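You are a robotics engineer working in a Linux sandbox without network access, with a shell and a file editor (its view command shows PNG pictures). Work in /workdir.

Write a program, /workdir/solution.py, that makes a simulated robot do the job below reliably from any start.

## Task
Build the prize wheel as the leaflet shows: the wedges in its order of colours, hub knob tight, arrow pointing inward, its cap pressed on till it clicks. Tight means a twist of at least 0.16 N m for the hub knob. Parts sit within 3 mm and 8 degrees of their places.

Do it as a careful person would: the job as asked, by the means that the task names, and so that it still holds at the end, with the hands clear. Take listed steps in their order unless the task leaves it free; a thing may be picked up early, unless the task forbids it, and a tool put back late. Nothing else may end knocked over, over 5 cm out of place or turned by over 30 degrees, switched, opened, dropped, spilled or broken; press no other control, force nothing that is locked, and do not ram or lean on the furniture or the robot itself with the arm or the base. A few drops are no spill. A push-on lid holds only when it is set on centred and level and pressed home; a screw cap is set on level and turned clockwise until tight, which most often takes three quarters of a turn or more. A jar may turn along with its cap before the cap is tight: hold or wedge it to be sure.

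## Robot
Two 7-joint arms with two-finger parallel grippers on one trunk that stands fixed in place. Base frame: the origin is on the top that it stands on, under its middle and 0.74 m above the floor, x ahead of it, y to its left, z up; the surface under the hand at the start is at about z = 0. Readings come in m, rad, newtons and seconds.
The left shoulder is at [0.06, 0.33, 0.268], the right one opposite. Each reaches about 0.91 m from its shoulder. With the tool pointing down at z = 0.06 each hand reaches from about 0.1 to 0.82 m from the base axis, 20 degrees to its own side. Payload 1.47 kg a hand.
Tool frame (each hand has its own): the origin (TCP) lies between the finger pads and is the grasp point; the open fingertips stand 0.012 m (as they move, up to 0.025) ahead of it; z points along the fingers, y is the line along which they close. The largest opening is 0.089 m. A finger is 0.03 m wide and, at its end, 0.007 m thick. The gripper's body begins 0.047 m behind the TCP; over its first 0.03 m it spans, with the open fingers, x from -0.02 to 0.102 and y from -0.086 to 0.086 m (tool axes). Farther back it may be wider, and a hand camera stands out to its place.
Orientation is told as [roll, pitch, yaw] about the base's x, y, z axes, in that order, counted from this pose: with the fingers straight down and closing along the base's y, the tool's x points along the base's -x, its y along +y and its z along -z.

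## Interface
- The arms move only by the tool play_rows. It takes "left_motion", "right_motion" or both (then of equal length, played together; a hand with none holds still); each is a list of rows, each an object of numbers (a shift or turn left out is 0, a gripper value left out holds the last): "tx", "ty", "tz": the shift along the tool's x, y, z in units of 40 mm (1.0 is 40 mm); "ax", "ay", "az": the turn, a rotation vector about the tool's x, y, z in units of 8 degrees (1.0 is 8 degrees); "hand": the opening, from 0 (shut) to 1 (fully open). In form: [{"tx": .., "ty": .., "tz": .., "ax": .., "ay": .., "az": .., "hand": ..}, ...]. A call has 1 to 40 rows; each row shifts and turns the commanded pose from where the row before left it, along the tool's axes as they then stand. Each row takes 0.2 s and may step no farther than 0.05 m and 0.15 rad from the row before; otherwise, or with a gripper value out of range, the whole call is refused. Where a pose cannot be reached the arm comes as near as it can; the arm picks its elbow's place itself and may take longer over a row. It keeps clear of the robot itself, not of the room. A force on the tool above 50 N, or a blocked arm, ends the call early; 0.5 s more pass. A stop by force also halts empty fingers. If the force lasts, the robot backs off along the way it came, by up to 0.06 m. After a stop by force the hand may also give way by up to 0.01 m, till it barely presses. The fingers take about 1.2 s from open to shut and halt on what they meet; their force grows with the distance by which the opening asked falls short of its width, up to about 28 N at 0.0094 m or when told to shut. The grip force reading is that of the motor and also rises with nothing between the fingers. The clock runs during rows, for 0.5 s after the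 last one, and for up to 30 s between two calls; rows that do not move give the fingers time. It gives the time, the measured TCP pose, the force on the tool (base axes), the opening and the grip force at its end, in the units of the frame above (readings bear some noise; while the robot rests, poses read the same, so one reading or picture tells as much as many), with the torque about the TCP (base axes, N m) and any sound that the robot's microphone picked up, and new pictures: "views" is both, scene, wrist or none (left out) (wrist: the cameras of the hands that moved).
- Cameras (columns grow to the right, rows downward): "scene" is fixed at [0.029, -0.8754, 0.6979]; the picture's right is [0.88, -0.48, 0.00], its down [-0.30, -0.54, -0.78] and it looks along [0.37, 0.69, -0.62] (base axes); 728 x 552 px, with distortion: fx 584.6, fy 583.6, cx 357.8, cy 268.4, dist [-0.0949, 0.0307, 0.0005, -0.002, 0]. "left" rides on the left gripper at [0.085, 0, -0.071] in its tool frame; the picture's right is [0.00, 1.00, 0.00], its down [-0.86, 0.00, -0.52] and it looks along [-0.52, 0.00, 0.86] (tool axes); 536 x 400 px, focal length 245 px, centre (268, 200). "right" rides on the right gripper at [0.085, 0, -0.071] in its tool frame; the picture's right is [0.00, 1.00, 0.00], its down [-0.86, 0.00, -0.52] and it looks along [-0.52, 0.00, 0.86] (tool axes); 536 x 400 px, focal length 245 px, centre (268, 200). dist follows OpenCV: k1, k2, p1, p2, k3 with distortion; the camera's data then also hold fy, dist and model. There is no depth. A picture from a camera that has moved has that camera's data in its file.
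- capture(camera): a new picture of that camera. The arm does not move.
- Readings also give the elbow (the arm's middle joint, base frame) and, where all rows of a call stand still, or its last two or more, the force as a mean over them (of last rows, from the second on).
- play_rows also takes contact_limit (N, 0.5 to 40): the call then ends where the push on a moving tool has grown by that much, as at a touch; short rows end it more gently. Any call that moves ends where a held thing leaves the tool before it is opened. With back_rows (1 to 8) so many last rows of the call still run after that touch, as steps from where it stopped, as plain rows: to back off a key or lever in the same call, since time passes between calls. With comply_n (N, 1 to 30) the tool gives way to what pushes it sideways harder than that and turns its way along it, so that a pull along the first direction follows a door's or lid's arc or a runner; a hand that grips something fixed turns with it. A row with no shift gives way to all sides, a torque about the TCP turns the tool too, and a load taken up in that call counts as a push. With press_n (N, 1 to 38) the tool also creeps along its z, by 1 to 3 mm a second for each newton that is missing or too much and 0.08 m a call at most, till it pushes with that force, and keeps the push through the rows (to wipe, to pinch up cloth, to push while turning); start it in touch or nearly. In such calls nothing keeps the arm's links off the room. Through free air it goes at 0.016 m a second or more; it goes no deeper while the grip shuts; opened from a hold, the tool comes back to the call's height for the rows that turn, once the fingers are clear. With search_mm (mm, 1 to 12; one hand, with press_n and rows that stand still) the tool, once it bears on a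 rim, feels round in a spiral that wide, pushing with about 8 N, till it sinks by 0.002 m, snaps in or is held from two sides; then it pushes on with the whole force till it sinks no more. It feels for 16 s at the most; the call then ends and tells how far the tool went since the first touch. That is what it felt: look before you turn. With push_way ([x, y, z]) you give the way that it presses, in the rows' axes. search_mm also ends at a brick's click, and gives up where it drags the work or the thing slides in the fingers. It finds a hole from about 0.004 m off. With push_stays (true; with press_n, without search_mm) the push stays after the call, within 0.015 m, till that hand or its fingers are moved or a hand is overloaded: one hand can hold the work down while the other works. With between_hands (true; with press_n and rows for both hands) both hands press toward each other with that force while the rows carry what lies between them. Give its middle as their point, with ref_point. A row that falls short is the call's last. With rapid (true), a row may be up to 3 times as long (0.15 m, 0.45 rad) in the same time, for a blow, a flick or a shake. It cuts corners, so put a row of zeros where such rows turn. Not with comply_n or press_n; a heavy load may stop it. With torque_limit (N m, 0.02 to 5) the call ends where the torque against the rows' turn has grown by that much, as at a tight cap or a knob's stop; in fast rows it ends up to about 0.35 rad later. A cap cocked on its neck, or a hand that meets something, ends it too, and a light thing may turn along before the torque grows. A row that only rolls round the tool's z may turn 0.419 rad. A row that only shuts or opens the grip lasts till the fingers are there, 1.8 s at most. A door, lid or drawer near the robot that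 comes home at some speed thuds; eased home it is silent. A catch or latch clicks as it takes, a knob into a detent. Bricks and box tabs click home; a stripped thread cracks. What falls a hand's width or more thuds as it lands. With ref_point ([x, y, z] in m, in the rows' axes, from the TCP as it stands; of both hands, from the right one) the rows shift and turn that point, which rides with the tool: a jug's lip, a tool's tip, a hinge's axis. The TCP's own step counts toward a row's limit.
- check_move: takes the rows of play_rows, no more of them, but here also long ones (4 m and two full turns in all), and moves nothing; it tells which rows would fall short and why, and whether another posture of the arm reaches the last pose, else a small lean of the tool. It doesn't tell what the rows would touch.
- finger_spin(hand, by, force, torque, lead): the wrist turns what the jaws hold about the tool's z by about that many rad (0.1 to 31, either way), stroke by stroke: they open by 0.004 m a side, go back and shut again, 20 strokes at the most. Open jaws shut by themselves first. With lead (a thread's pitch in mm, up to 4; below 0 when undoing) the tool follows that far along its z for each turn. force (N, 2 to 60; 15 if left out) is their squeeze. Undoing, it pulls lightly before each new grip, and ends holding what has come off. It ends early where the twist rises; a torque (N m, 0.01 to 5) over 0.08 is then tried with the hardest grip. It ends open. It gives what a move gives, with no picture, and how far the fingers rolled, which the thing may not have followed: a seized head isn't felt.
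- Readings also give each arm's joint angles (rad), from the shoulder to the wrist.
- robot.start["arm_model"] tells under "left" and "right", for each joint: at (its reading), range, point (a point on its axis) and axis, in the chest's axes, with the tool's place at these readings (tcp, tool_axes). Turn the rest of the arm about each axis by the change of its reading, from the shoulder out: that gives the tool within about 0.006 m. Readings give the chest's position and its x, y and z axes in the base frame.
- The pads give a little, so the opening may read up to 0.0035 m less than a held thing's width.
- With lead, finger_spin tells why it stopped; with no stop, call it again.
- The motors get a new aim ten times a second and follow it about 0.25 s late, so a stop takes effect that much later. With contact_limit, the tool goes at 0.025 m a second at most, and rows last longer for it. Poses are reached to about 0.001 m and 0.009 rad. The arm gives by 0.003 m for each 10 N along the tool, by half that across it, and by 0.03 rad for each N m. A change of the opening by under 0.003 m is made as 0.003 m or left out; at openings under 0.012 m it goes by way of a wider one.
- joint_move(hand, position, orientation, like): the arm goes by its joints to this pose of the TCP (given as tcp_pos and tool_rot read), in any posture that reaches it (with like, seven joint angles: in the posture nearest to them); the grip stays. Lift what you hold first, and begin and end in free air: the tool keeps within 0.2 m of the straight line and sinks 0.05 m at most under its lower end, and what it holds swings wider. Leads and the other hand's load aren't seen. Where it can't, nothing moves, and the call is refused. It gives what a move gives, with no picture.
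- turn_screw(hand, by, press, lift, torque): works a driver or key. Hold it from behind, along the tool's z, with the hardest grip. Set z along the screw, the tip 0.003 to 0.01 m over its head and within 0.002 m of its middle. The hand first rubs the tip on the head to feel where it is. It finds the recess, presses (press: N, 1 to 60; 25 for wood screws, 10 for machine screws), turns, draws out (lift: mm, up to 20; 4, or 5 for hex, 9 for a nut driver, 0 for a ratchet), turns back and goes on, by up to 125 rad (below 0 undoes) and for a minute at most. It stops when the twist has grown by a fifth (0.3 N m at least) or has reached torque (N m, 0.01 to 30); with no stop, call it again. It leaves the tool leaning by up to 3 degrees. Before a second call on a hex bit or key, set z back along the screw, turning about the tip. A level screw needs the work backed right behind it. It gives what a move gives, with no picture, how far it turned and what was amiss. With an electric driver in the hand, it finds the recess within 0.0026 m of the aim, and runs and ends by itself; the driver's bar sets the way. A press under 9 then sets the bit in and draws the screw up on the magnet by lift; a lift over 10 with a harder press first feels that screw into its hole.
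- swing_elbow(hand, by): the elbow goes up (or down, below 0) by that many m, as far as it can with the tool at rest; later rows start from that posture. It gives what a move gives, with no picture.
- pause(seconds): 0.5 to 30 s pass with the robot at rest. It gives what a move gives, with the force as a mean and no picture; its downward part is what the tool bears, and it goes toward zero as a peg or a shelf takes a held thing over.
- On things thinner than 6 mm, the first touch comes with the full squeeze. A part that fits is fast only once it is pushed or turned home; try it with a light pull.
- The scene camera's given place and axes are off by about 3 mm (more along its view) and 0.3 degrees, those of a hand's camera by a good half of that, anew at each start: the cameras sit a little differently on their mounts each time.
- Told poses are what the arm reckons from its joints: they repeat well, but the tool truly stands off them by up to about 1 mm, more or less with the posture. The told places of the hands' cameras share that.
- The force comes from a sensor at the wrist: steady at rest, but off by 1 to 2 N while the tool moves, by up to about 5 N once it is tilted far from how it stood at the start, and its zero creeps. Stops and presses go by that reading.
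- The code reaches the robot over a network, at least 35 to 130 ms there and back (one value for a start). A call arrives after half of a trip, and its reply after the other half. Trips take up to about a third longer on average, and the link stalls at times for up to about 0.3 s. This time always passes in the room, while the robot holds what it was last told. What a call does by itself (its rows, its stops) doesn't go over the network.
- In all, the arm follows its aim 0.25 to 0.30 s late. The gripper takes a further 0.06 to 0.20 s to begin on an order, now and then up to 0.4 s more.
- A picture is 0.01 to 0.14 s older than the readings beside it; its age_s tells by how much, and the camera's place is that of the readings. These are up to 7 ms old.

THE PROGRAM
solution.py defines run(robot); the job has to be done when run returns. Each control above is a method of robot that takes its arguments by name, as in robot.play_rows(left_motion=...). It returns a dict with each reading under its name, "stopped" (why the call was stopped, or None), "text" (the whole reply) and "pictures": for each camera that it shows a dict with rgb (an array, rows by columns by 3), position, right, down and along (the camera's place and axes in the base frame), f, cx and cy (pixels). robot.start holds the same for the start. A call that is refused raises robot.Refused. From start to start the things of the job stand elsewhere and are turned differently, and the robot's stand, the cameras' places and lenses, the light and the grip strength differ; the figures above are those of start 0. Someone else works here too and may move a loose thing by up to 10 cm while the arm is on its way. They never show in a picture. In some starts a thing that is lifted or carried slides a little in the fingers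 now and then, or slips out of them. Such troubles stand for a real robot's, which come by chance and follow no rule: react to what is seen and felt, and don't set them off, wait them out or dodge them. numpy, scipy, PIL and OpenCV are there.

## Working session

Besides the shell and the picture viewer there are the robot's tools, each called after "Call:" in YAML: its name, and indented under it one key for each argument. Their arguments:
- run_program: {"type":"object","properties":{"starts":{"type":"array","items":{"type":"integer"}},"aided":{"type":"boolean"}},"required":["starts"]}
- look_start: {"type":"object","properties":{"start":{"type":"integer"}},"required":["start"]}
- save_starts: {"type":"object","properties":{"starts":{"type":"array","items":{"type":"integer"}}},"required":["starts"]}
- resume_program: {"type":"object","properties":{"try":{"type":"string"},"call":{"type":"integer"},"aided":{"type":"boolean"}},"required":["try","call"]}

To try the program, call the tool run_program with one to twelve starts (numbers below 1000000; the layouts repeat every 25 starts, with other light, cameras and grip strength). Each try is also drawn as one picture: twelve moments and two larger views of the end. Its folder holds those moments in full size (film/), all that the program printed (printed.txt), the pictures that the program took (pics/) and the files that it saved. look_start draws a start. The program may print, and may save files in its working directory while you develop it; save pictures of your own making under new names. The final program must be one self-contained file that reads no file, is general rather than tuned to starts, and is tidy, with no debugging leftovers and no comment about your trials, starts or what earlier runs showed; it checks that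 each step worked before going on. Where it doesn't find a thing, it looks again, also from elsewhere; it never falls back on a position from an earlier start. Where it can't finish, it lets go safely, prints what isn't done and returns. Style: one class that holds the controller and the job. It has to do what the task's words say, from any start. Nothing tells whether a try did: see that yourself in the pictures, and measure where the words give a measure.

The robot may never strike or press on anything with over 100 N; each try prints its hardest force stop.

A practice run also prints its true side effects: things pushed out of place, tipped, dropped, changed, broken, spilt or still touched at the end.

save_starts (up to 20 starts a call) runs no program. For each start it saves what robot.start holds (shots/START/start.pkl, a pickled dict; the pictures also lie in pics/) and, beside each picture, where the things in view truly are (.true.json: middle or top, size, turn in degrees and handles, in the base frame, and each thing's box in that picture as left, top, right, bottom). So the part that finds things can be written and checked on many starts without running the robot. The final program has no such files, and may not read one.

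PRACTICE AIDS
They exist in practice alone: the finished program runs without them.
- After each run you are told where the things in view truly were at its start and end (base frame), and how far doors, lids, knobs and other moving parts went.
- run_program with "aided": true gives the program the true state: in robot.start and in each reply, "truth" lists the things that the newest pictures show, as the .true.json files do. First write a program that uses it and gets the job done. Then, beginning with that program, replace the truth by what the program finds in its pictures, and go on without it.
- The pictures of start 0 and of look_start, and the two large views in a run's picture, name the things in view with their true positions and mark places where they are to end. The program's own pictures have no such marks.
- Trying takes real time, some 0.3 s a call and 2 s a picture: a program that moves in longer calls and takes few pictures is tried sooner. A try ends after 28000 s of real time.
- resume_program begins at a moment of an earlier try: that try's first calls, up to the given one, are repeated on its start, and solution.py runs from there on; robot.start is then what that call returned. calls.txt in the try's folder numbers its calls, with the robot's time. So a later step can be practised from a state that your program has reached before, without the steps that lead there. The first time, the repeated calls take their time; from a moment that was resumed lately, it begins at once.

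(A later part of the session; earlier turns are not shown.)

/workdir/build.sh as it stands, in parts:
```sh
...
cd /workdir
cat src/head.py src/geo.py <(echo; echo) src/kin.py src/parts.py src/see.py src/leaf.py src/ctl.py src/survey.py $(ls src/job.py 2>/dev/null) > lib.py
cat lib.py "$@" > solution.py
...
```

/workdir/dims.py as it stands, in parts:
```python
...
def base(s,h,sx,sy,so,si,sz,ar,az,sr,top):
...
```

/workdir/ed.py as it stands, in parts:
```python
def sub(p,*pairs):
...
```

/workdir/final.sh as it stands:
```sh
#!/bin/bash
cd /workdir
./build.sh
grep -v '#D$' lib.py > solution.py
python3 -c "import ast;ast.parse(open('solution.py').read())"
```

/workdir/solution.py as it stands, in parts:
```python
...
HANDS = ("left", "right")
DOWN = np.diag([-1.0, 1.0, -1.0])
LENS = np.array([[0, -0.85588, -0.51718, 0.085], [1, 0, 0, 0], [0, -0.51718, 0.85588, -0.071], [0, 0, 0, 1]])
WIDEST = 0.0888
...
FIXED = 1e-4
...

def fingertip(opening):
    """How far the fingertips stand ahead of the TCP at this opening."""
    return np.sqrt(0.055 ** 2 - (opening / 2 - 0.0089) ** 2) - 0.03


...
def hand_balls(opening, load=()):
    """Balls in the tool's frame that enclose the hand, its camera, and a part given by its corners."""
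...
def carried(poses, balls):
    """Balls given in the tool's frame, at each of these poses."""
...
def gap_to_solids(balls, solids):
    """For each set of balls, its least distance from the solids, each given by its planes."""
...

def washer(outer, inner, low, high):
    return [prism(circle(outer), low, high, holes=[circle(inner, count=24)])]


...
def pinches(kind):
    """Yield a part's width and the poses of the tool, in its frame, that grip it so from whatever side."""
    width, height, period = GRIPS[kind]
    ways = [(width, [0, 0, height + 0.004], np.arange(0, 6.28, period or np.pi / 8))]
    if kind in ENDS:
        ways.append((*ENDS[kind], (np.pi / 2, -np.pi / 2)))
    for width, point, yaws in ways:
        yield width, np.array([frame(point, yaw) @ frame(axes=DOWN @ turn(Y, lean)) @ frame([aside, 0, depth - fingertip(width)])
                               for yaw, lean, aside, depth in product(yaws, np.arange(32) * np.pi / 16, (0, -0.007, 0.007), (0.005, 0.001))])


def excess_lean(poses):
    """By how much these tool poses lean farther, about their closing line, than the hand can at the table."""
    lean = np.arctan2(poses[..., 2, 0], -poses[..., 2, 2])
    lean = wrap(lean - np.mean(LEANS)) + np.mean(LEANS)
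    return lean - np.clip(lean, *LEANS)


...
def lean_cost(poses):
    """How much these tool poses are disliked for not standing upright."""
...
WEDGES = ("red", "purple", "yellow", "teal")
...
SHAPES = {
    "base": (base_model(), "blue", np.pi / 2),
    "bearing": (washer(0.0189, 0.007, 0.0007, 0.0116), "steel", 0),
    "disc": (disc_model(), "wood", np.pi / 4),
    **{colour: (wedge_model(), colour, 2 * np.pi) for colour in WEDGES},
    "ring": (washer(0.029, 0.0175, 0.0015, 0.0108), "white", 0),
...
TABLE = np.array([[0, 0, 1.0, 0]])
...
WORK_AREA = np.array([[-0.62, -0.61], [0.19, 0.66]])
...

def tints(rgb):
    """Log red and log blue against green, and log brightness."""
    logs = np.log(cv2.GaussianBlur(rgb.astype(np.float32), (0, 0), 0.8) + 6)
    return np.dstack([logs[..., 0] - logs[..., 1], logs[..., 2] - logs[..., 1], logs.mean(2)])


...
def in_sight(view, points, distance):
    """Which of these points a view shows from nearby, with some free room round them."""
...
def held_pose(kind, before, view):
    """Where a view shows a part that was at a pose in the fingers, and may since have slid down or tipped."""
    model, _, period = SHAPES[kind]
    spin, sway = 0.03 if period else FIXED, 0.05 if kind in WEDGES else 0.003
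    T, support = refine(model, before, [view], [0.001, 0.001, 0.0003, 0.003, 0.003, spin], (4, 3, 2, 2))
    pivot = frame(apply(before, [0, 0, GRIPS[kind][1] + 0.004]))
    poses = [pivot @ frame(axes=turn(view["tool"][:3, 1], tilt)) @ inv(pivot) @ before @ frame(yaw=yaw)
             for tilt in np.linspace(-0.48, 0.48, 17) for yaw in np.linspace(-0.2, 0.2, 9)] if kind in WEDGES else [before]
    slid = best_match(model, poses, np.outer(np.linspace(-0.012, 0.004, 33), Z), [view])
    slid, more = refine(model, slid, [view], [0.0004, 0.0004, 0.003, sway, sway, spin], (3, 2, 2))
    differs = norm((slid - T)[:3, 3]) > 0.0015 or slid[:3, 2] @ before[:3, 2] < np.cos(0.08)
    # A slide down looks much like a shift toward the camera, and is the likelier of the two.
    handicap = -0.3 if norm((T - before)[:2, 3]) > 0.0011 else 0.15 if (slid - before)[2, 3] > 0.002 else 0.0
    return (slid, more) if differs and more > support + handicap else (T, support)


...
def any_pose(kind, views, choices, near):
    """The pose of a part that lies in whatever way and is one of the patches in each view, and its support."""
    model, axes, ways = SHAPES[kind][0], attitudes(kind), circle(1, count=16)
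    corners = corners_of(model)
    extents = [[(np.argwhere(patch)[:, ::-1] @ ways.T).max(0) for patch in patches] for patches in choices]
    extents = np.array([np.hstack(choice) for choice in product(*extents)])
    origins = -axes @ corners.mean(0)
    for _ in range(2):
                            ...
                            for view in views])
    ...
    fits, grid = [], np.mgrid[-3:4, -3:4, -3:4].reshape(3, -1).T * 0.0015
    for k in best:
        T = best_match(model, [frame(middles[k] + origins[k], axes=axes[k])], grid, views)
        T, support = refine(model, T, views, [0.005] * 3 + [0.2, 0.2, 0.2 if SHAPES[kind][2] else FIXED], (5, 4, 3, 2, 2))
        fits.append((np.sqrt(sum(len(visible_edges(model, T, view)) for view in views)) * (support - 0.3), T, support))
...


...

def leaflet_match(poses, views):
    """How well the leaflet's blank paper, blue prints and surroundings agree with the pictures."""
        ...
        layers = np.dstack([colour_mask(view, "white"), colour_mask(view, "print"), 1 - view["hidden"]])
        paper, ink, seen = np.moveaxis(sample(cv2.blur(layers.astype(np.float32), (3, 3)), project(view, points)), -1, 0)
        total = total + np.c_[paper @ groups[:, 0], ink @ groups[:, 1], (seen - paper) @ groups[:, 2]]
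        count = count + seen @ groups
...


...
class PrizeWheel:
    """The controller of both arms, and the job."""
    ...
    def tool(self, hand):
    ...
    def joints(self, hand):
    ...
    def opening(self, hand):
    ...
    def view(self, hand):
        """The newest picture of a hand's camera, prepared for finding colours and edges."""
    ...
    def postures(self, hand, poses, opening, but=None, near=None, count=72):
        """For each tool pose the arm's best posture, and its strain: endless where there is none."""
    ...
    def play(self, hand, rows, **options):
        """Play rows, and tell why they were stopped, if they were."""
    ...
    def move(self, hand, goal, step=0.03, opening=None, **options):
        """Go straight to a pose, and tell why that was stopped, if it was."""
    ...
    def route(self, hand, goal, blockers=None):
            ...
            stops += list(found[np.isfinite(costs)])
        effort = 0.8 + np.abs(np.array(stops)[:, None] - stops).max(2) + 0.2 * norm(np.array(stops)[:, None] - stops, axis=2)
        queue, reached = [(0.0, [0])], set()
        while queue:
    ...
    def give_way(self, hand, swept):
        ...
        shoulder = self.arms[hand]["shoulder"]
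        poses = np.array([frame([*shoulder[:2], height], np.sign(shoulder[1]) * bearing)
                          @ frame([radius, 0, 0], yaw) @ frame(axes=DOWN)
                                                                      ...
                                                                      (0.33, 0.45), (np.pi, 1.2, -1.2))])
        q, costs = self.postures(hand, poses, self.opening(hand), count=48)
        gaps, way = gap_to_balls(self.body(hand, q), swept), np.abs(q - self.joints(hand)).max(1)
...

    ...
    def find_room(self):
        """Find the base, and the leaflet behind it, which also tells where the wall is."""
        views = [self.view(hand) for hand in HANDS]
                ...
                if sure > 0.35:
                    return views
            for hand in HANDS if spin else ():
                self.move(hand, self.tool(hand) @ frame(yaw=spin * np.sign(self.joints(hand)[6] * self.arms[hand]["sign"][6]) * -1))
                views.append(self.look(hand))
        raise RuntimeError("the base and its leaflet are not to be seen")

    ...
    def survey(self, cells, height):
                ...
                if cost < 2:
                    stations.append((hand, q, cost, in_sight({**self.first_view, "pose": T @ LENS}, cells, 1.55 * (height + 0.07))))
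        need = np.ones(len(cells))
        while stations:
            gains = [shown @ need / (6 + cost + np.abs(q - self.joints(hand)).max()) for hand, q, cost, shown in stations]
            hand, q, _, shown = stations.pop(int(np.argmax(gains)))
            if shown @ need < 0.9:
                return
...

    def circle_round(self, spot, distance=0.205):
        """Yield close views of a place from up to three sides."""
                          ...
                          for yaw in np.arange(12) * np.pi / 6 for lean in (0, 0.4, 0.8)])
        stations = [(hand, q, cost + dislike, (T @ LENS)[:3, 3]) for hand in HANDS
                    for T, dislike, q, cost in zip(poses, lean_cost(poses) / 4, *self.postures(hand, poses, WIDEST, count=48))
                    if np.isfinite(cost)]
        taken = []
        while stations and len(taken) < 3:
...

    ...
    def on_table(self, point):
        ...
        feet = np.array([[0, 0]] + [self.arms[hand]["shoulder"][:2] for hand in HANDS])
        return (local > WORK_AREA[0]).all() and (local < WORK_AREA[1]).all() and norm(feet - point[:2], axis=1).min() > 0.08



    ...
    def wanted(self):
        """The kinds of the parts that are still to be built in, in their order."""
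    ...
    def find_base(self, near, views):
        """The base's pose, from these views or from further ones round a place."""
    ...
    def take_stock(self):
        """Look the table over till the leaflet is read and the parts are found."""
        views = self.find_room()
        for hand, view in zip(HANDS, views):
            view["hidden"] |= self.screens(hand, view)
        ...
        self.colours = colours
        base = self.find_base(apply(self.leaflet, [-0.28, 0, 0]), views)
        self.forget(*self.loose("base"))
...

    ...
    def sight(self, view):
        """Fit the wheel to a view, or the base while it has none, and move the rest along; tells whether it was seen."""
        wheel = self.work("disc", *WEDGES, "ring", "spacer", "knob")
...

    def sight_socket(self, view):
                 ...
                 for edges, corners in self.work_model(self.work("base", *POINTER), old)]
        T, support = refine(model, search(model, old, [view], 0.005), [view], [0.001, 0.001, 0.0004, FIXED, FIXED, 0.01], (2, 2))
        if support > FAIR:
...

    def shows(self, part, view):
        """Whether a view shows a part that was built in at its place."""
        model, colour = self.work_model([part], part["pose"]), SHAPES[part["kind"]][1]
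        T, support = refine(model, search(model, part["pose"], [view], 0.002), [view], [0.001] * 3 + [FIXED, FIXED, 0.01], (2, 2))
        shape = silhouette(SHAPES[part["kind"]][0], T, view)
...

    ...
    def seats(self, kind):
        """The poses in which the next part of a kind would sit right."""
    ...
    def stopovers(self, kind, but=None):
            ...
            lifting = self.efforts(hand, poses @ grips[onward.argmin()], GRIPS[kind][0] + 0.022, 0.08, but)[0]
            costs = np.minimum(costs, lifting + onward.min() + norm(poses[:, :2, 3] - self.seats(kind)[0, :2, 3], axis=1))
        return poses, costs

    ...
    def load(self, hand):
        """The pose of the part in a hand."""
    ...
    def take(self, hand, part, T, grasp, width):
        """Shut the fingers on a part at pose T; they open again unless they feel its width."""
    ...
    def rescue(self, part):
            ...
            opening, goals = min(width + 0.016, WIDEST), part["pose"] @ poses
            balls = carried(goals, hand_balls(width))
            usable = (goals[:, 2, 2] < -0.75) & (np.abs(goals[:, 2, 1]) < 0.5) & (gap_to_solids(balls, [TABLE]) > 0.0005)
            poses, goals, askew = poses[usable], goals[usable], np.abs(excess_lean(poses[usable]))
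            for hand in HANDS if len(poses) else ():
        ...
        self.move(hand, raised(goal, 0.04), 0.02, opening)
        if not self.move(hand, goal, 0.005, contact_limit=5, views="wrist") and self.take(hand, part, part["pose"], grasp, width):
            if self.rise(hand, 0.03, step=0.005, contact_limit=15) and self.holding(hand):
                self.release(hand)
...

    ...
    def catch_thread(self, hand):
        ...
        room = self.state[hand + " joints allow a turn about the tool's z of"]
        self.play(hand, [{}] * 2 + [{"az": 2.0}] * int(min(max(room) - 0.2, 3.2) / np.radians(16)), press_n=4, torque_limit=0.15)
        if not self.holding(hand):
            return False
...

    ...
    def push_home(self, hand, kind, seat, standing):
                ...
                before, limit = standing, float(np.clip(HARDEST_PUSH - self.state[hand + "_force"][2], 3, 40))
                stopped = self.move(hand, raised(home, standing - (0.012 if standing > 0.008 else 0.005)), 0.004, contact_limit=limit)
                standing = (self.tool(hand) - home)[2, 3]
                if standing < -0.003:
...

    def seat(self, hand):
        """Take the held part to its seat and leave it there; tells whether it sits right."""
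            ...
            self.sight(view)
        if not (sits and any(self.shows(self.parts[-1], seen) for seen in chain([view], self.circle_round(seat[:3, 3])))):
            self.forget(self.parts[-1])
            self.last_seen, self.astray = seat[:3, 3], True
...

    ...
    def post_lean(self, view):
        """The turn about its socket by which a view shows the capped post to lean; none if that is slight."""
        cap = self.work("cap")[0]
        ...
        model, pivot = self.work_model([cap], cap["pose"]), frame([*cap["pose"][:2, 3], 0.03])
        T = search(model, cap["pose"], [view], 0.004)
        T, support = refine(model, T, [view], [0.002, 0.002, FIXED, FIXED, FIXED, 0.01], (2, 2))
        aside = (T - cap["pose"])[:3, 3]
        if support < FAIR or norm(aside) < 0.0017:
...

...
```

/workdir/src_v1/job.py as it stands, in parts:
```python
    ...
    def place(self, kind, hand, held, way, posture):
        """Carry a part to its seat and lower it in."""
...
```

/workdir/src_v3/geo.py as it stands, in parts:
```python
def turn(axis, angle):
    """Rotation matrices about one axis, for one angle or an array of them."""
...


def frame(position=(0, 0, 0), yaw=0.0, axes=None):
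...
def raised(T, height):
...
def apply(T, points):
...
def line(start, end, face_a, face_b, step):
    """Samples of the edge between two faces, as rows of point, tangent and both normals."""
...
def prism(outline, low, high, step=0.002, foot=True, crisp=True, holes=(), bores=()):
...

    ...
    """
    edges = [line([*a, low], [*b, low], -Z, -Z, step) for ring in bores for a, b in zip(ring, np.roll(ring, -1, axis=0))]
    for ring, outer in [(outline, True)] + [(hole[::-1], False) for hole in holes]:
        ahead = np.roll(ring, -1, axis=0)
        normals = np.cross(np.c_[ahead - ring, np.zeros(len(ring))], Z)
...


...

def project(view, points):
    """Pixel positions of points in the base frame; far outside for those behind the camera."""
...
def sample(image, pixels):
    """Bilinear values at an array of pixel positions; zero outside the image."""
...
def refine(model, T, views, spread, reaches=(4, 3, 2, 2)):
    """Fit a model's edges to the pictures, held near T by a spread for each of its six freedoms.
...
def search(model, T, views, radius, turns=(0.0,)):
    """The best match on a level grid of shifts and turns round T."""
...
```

```bash
cd /workdir; python3 - <<'E'
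from ed import sub
sub('geo',('''    edges = [line([*a, low], [*b, low], -Z, -Z, step) for ring in bores for a, b in zip(ring, np.roll(ring, -1, axis=0))]
''','''    edges = [line([*a, low], [*b, low], -Z, -Z, step)
             for ring in bores for a, b in zip(ring, np.roll(ring, -1, axis=0))]
'''),
('def turn(axis, angle):','# Poses, and models made of edges\n\ndef turn(axis, angle):'),
('def project(view','# Fitting models to pictures\n\ndef project(view'))
s=open('src/geo.py').read().rstrip()+'''


def locate(model, T, view, radius, spread):
    """The pose of an upright model near T in one view, and the support for it; the spread is that of its place."""
    return refine(model, search(model, T, [view], radius), [view], [*spread, FIXED, FIXED, 0.01], (2, 2))
''';open('src/geo.py','w').write(s)
sub('kin',('def fingertip(','# The arms, and the room that they take\n\ndef fingertip('))
sub('parts',('def washer(','# The kit\n\ndef washer('),
(('        yield width, np.array([frame(point','def excess_lean'),'''        choices = product(yaws, np.arange(32) * np.pi / 16, (0, -0.007, 0.007), (0.005, 0.001))
        yield width, np.array([frame(point, yaw) @ frame(axes=DOWN @ turn(Y, lean))
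                               @ frame([aside, 0, depth - fingertip(width)]) for yaw, lean, aside, depth in choices])


'''))
sub('see',('def tints(','# Seeing parts\n\ndef tints('),
(('    poses = [pivot @ frame(axes','    slid = best_match'),'''    tips = product(np.linspace(-0.48, 0.48, 17), np.linspace(-0.2, 0.2, 9)) if kind in WEDGES else [(0.0, 0.0)]
    poses = [pivot @ frame(axes=turn(view["tool"][:3, 1], tilt)) @ inv(pivot) @ before @ frame(yaw=yaw)
             for tilt, yaw in tips]
'''),
('''    for k in best:
''','''    spread = [0.005] * 3 + [0.2, 0.2, 0.2 if SHAPES[kind][2] else FIXED]
    for k in best:
'''),
('[0.005] * 3 + [0.2, 0.2, 0.2 if SHAPES[kind][2] else FIXED], (5, 4, 3, 2, 2))','spread, (5, 4, 3, 2, 2))'))
sub('leaf',('def leaflet_match(','# Reading the leaflet\n\ndef leaflet_match('),
('''        paper, ink, seen = np.moveaxis(sample(cv2.blur(layers.astype(np.float32), (3, 3)), project(view, points)), -1, 0)
''','''        layers = cv2.blur(layers.astype(np.float32), (3, 3))
        paper, ink, seen = np.moveaxis(sample(layers, project(view, points)), -1, 0)
'''))
sub('ctl',('''        effort = 0.8 + np.abs(np.array(stops)[:, None] - stops).max(2) + 0.2 * norm(np.array(stops)[:, None] - stops, axis=2)
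''','''        steps = np.array(stops)[:, None] - stops
        effort = 0.8 + np.abs(steps).max(2) + 0.2 * norm(steps, axis=2)
'''),
(('        poses = np.array([frame([*shoulder[:2], height]','        q, costs = self.postures(hand, poses, self.opening(hand), count=48)'),
'''        choices = product(np.arange(-0.3, 2.0, 0.3), (0.23, 0.3, 0.45, 0.58), (0.33, 0.45), (np.pi, 1.2, -1.2))
        poses = np.array([frame([*shoulder[:2], height], np.sign(shoulder[1]) * bearing) @ frame([radius, 0, 0], yaw)
                          @ frame(axes=DOWN) for bearing, radius, height, yaw in choices])
'''))
sub('survey',('''                self.move(hand, self.tool(hand) @ frame(yaw=spin * np.sign(self.joints(hand)[6] * self.arms[hand]["sign"][6]) * -1))
''','''                roomy_side = -np.sign(self.joints(hand)[6] * self.arms[hand]["sign"][6])
                self.move(hand, self.tool(hand) @ frame(yaw=spin * roomy_side))
'''),
('''                    return views
''','''                    return views, base[:3, 3]
'''),
('"""Find the base, and the leaflet behind it, which also tells where the wall is."""','"""Find the base and the leaflet behind it, which tells where the wall is; gives the views and the base\'s place."""'.replace('Find the base and the leaflet behind it, which tells where the wall is; gives the views and the base\'s place.','Find the base and the leaflet, which tells where the wall is; gives the views and the base\'s place.')),
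('''                    stations.append((hand, q, cost, in_sight({**self.first_view, "pose": T @ LENS}, cells, 1.55 * (height + 0.07))))
''','''                    shown = in_sight({**self.first_view, "pose": T @ LENS}, cells, 1.55 * (height + 0.07))
                    stations.append((hand, q, cost, shown))
'''),
('''            gains = [shown @ need / (6 + cost + np.abs(q - self.joints(hand)).max()) for hand, q, cost, shown in stations]
''','''            gains = [shown @ need / (6 + cost + np.abs(q - self.joints(hand)).max())
                     for hand, q, cost, shown in stations]
'''),
(('        stations = [(hand, q, cost + dislike','        taken = []'),'''        stations = [(hand, q, cost + lean_cost(T[None])[0] / 4, (T @ LENS)[:3, 3]) for hand in HANDS
                    for T, q, cost in zip(poses, *self.postures(hand, poses, WIDEST, count=48)) if np.isfinite(cost)]
'''),
('''        return (local > WORK_AREA[0]).all() and (local < WORK_AREA[1]).all() and norm(feet - point[:2], axis=1).min() > 0.08
''','''        within = (local > WORK_AREA[0]).all() and (local < WORK_AREA[1]).all()
        return within and norm(feet - point[:2], axis=1).min() > 0.08
'''))
sub('job',('        views = self.find_room()\n','        views, near = self.find_room()\n'),
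('self.find_base(apply(self.leaflet, [-0.28, 0, 0]), views)','self.find_base(near, views)'),
('"""Fit the wheel to a view, or the base while it has none, and move the rest along; tells whether it was seen."""','"""Fit the wheel, or the base while it has none, to a view and move the rest along; tells if it was seen."""'),
('refine(model, search(model, old, [view], 0.005), [view], [0.001, 0.001, 0.0004, FIXED, FIXED, 0.01], (2, 2))','locate(model, old, view, 0.005, [0.001, 0.001, 0.0004])'),
('refine(model, search(model, part["pose"], [view], 0.002), [view], [0.001] * 3 + [FIXED, FIXED, 0.01], (2, 2))','locate(model, part["pose"], view, 0.002, [0.001] * 3)'),
('''        T = search(model, cap["pose"], [view], 0.004)
        T, support = refine(model, T, [view], [0.002, 0.002, FIXED, FIXED, FIXED, 0.01], (2, 2))
''','''        T, support = locate(model, cap["pose"], view, 0.004, [0.002, 0.002, FIXED])
'''),
('''            costs = np.minimum(costs, lifting + onward.min() + norm(poses[:, :2, 3] - self.seats(kind)[0, :2, 3], axis=1))
''','''            distance = norm(poses[:, :2, 3] - self.seats(kind)[0, :2, 3], axis=1)
            costs = np.minimum(costs, lifting + onward.min() + distance)
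'''),
('''            balls = carried(goals, hand_balls(width))
            usable = (goals[:, 2, 2] < -0.75) & (np.abs(goals[:, 2, 1]) < 0.5) & (gap_to_solids(balls, [TABLE]) > 0.0005)
''','''            gaps = gap_to_solids(carried(goals, hand_balls(width)), [TABLE])
            usable = (goals[:, 2, 2] < -0.75) & (np.abs(goals[:, 2, 1]) < 0.5) & (gaps > 0.0005)
'''),
('''        if not self.move(hand, goal, 0.005, contact_limit=5, views="wrist") and self.take(hand, part, part["pose"], grasp, width):
''','''        stopped = self.move(hand, goal, 0.005, contact_limit=5, views="wrist")
        if not stopped and self.take(hand, part, part["pose"], grasp, width):
'''),
('''        self.play(hand, [{}] * 2 + [{"az": 2.0}] * int(min(max(room) - 0.2, 3.2) / np.radians(16)), press_n=4, torque_limit=0.15)
''','''        steps = int(min(max(room) - 0.2, 3.2) / np.radians(16))
        self.play(hand, [{}] * 2 + [{"az": 2.0}] * steps, press_n=4, torque_limit=0.15)
'''),
('''                stopped = self.move(hand, raised(home, standing - (0.012 if standing > 0.008 else 0.005)), 0.004, contact_limit=limit)
''','''                stroke = 0.012 if standing > 0.008 else 0.005
                stopped = self.move(hand, raised(home, standing - stroke), 0.004, contact_limit=limit)
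'''),
('''        if not (sits and any(self.shows(self.parts[-1], seen) for seen in chain([view], self.circle_round(seat[:3, 3])))):
''','''        views = chain([view], self.circle_round(seat[:3, 3]))
        if not (sits and any(self.shows(self.parts[-1], seen) for seen in views)):
'''),
('''        """The turn about its socket by which a view shows the capped post to lean; none if that is slight."""''','''        """The turn about its socket by which a view shows the capped post to lean; None if that is slight."""'''))
E
./final.sh; awk 'length>120{print FILENAME":"FNR": "$0}' solution.py; sed -n 36,50p solution.py; grep -n -B3 -A2 "^# The arms\|^# The kit\|^# Seeing\|^# Reading\|^class" solution.py | head -70
./build.sh dev_job.py; python3 - <<'E'
from t22 import *
L=pickle.load(open('runs/032_start6/log.pkl','rb'))
class R: start=L[0][2]
w=PrizeWheel(R);v,near=w.find_room();print(near,w.wanted())
E
```

```text
    "brass": ((-105, -50), (0.12, 9), (-9, 9)),
    "teal": ((150, 195), (0.18, 9), (-9, 9)),
    "white": ((0, 360), (0, 0.09), (-0.6, 9)),
    "steel": ((0, 360), (0, 0.25), (-9, 9)),
    "black": ((0, 360), (0, 0.2), (-9, -0.3)),
    "print": ((0, 360), (0.2, 9), (-9, 9)),
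}


# Poses, and models made of edges

def turn(axis, angle):
    """Rotation matrices about one axis, for one angle or an array of them."""
    return Rotation.from_rotvec(np.multiply.outer(angle, np.asarray(axis, float))).as_matrix()

266-    return refine(model, search(model, T, [view], radius), [view], [*spread, FIXED, FIXED, 0.01], (2, 2))
267-
268-
269:# The arms, and the room that they take
270-
271-def fingertip(opening):
--
406-    return np.stack(np.meshgrid(*zip(low, high)), -1).reshape(-1, 3)
407-
408-
409:# The kit
410-
411-def washer(outer, inner, low, high):
--
575-                box((-0.02, -3, -1), (0.21, -0.75, 0.28)), box((-0.02, 0.72, -1), (0.21, 3, 0.28))]
576-
577-
578:# Seeing parts
579-
580-def tints(rgb):
--
803-    return cv2.pointPolygonTest(outline, (float(point[0]), float(point[1])), True) > -0.008
804-
805-
806:# Reading the leaflet
807-
808-def leaflet_match(poses, views):
--
856-    return best[1]
857-
858-
859:class PrizeWheel:
860-    """The controller of both arms, and the job."""
861-
[0.407 0.066 0.   ] ['bearing', 'disc', 'wedges', 'ring', 'spacer', 'knob', 'post', 'arrow', 'cap']
```

```bash
cd /workdir; rm -rf src_v3; cp -r src src_v3
```

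```text
(no output)
```

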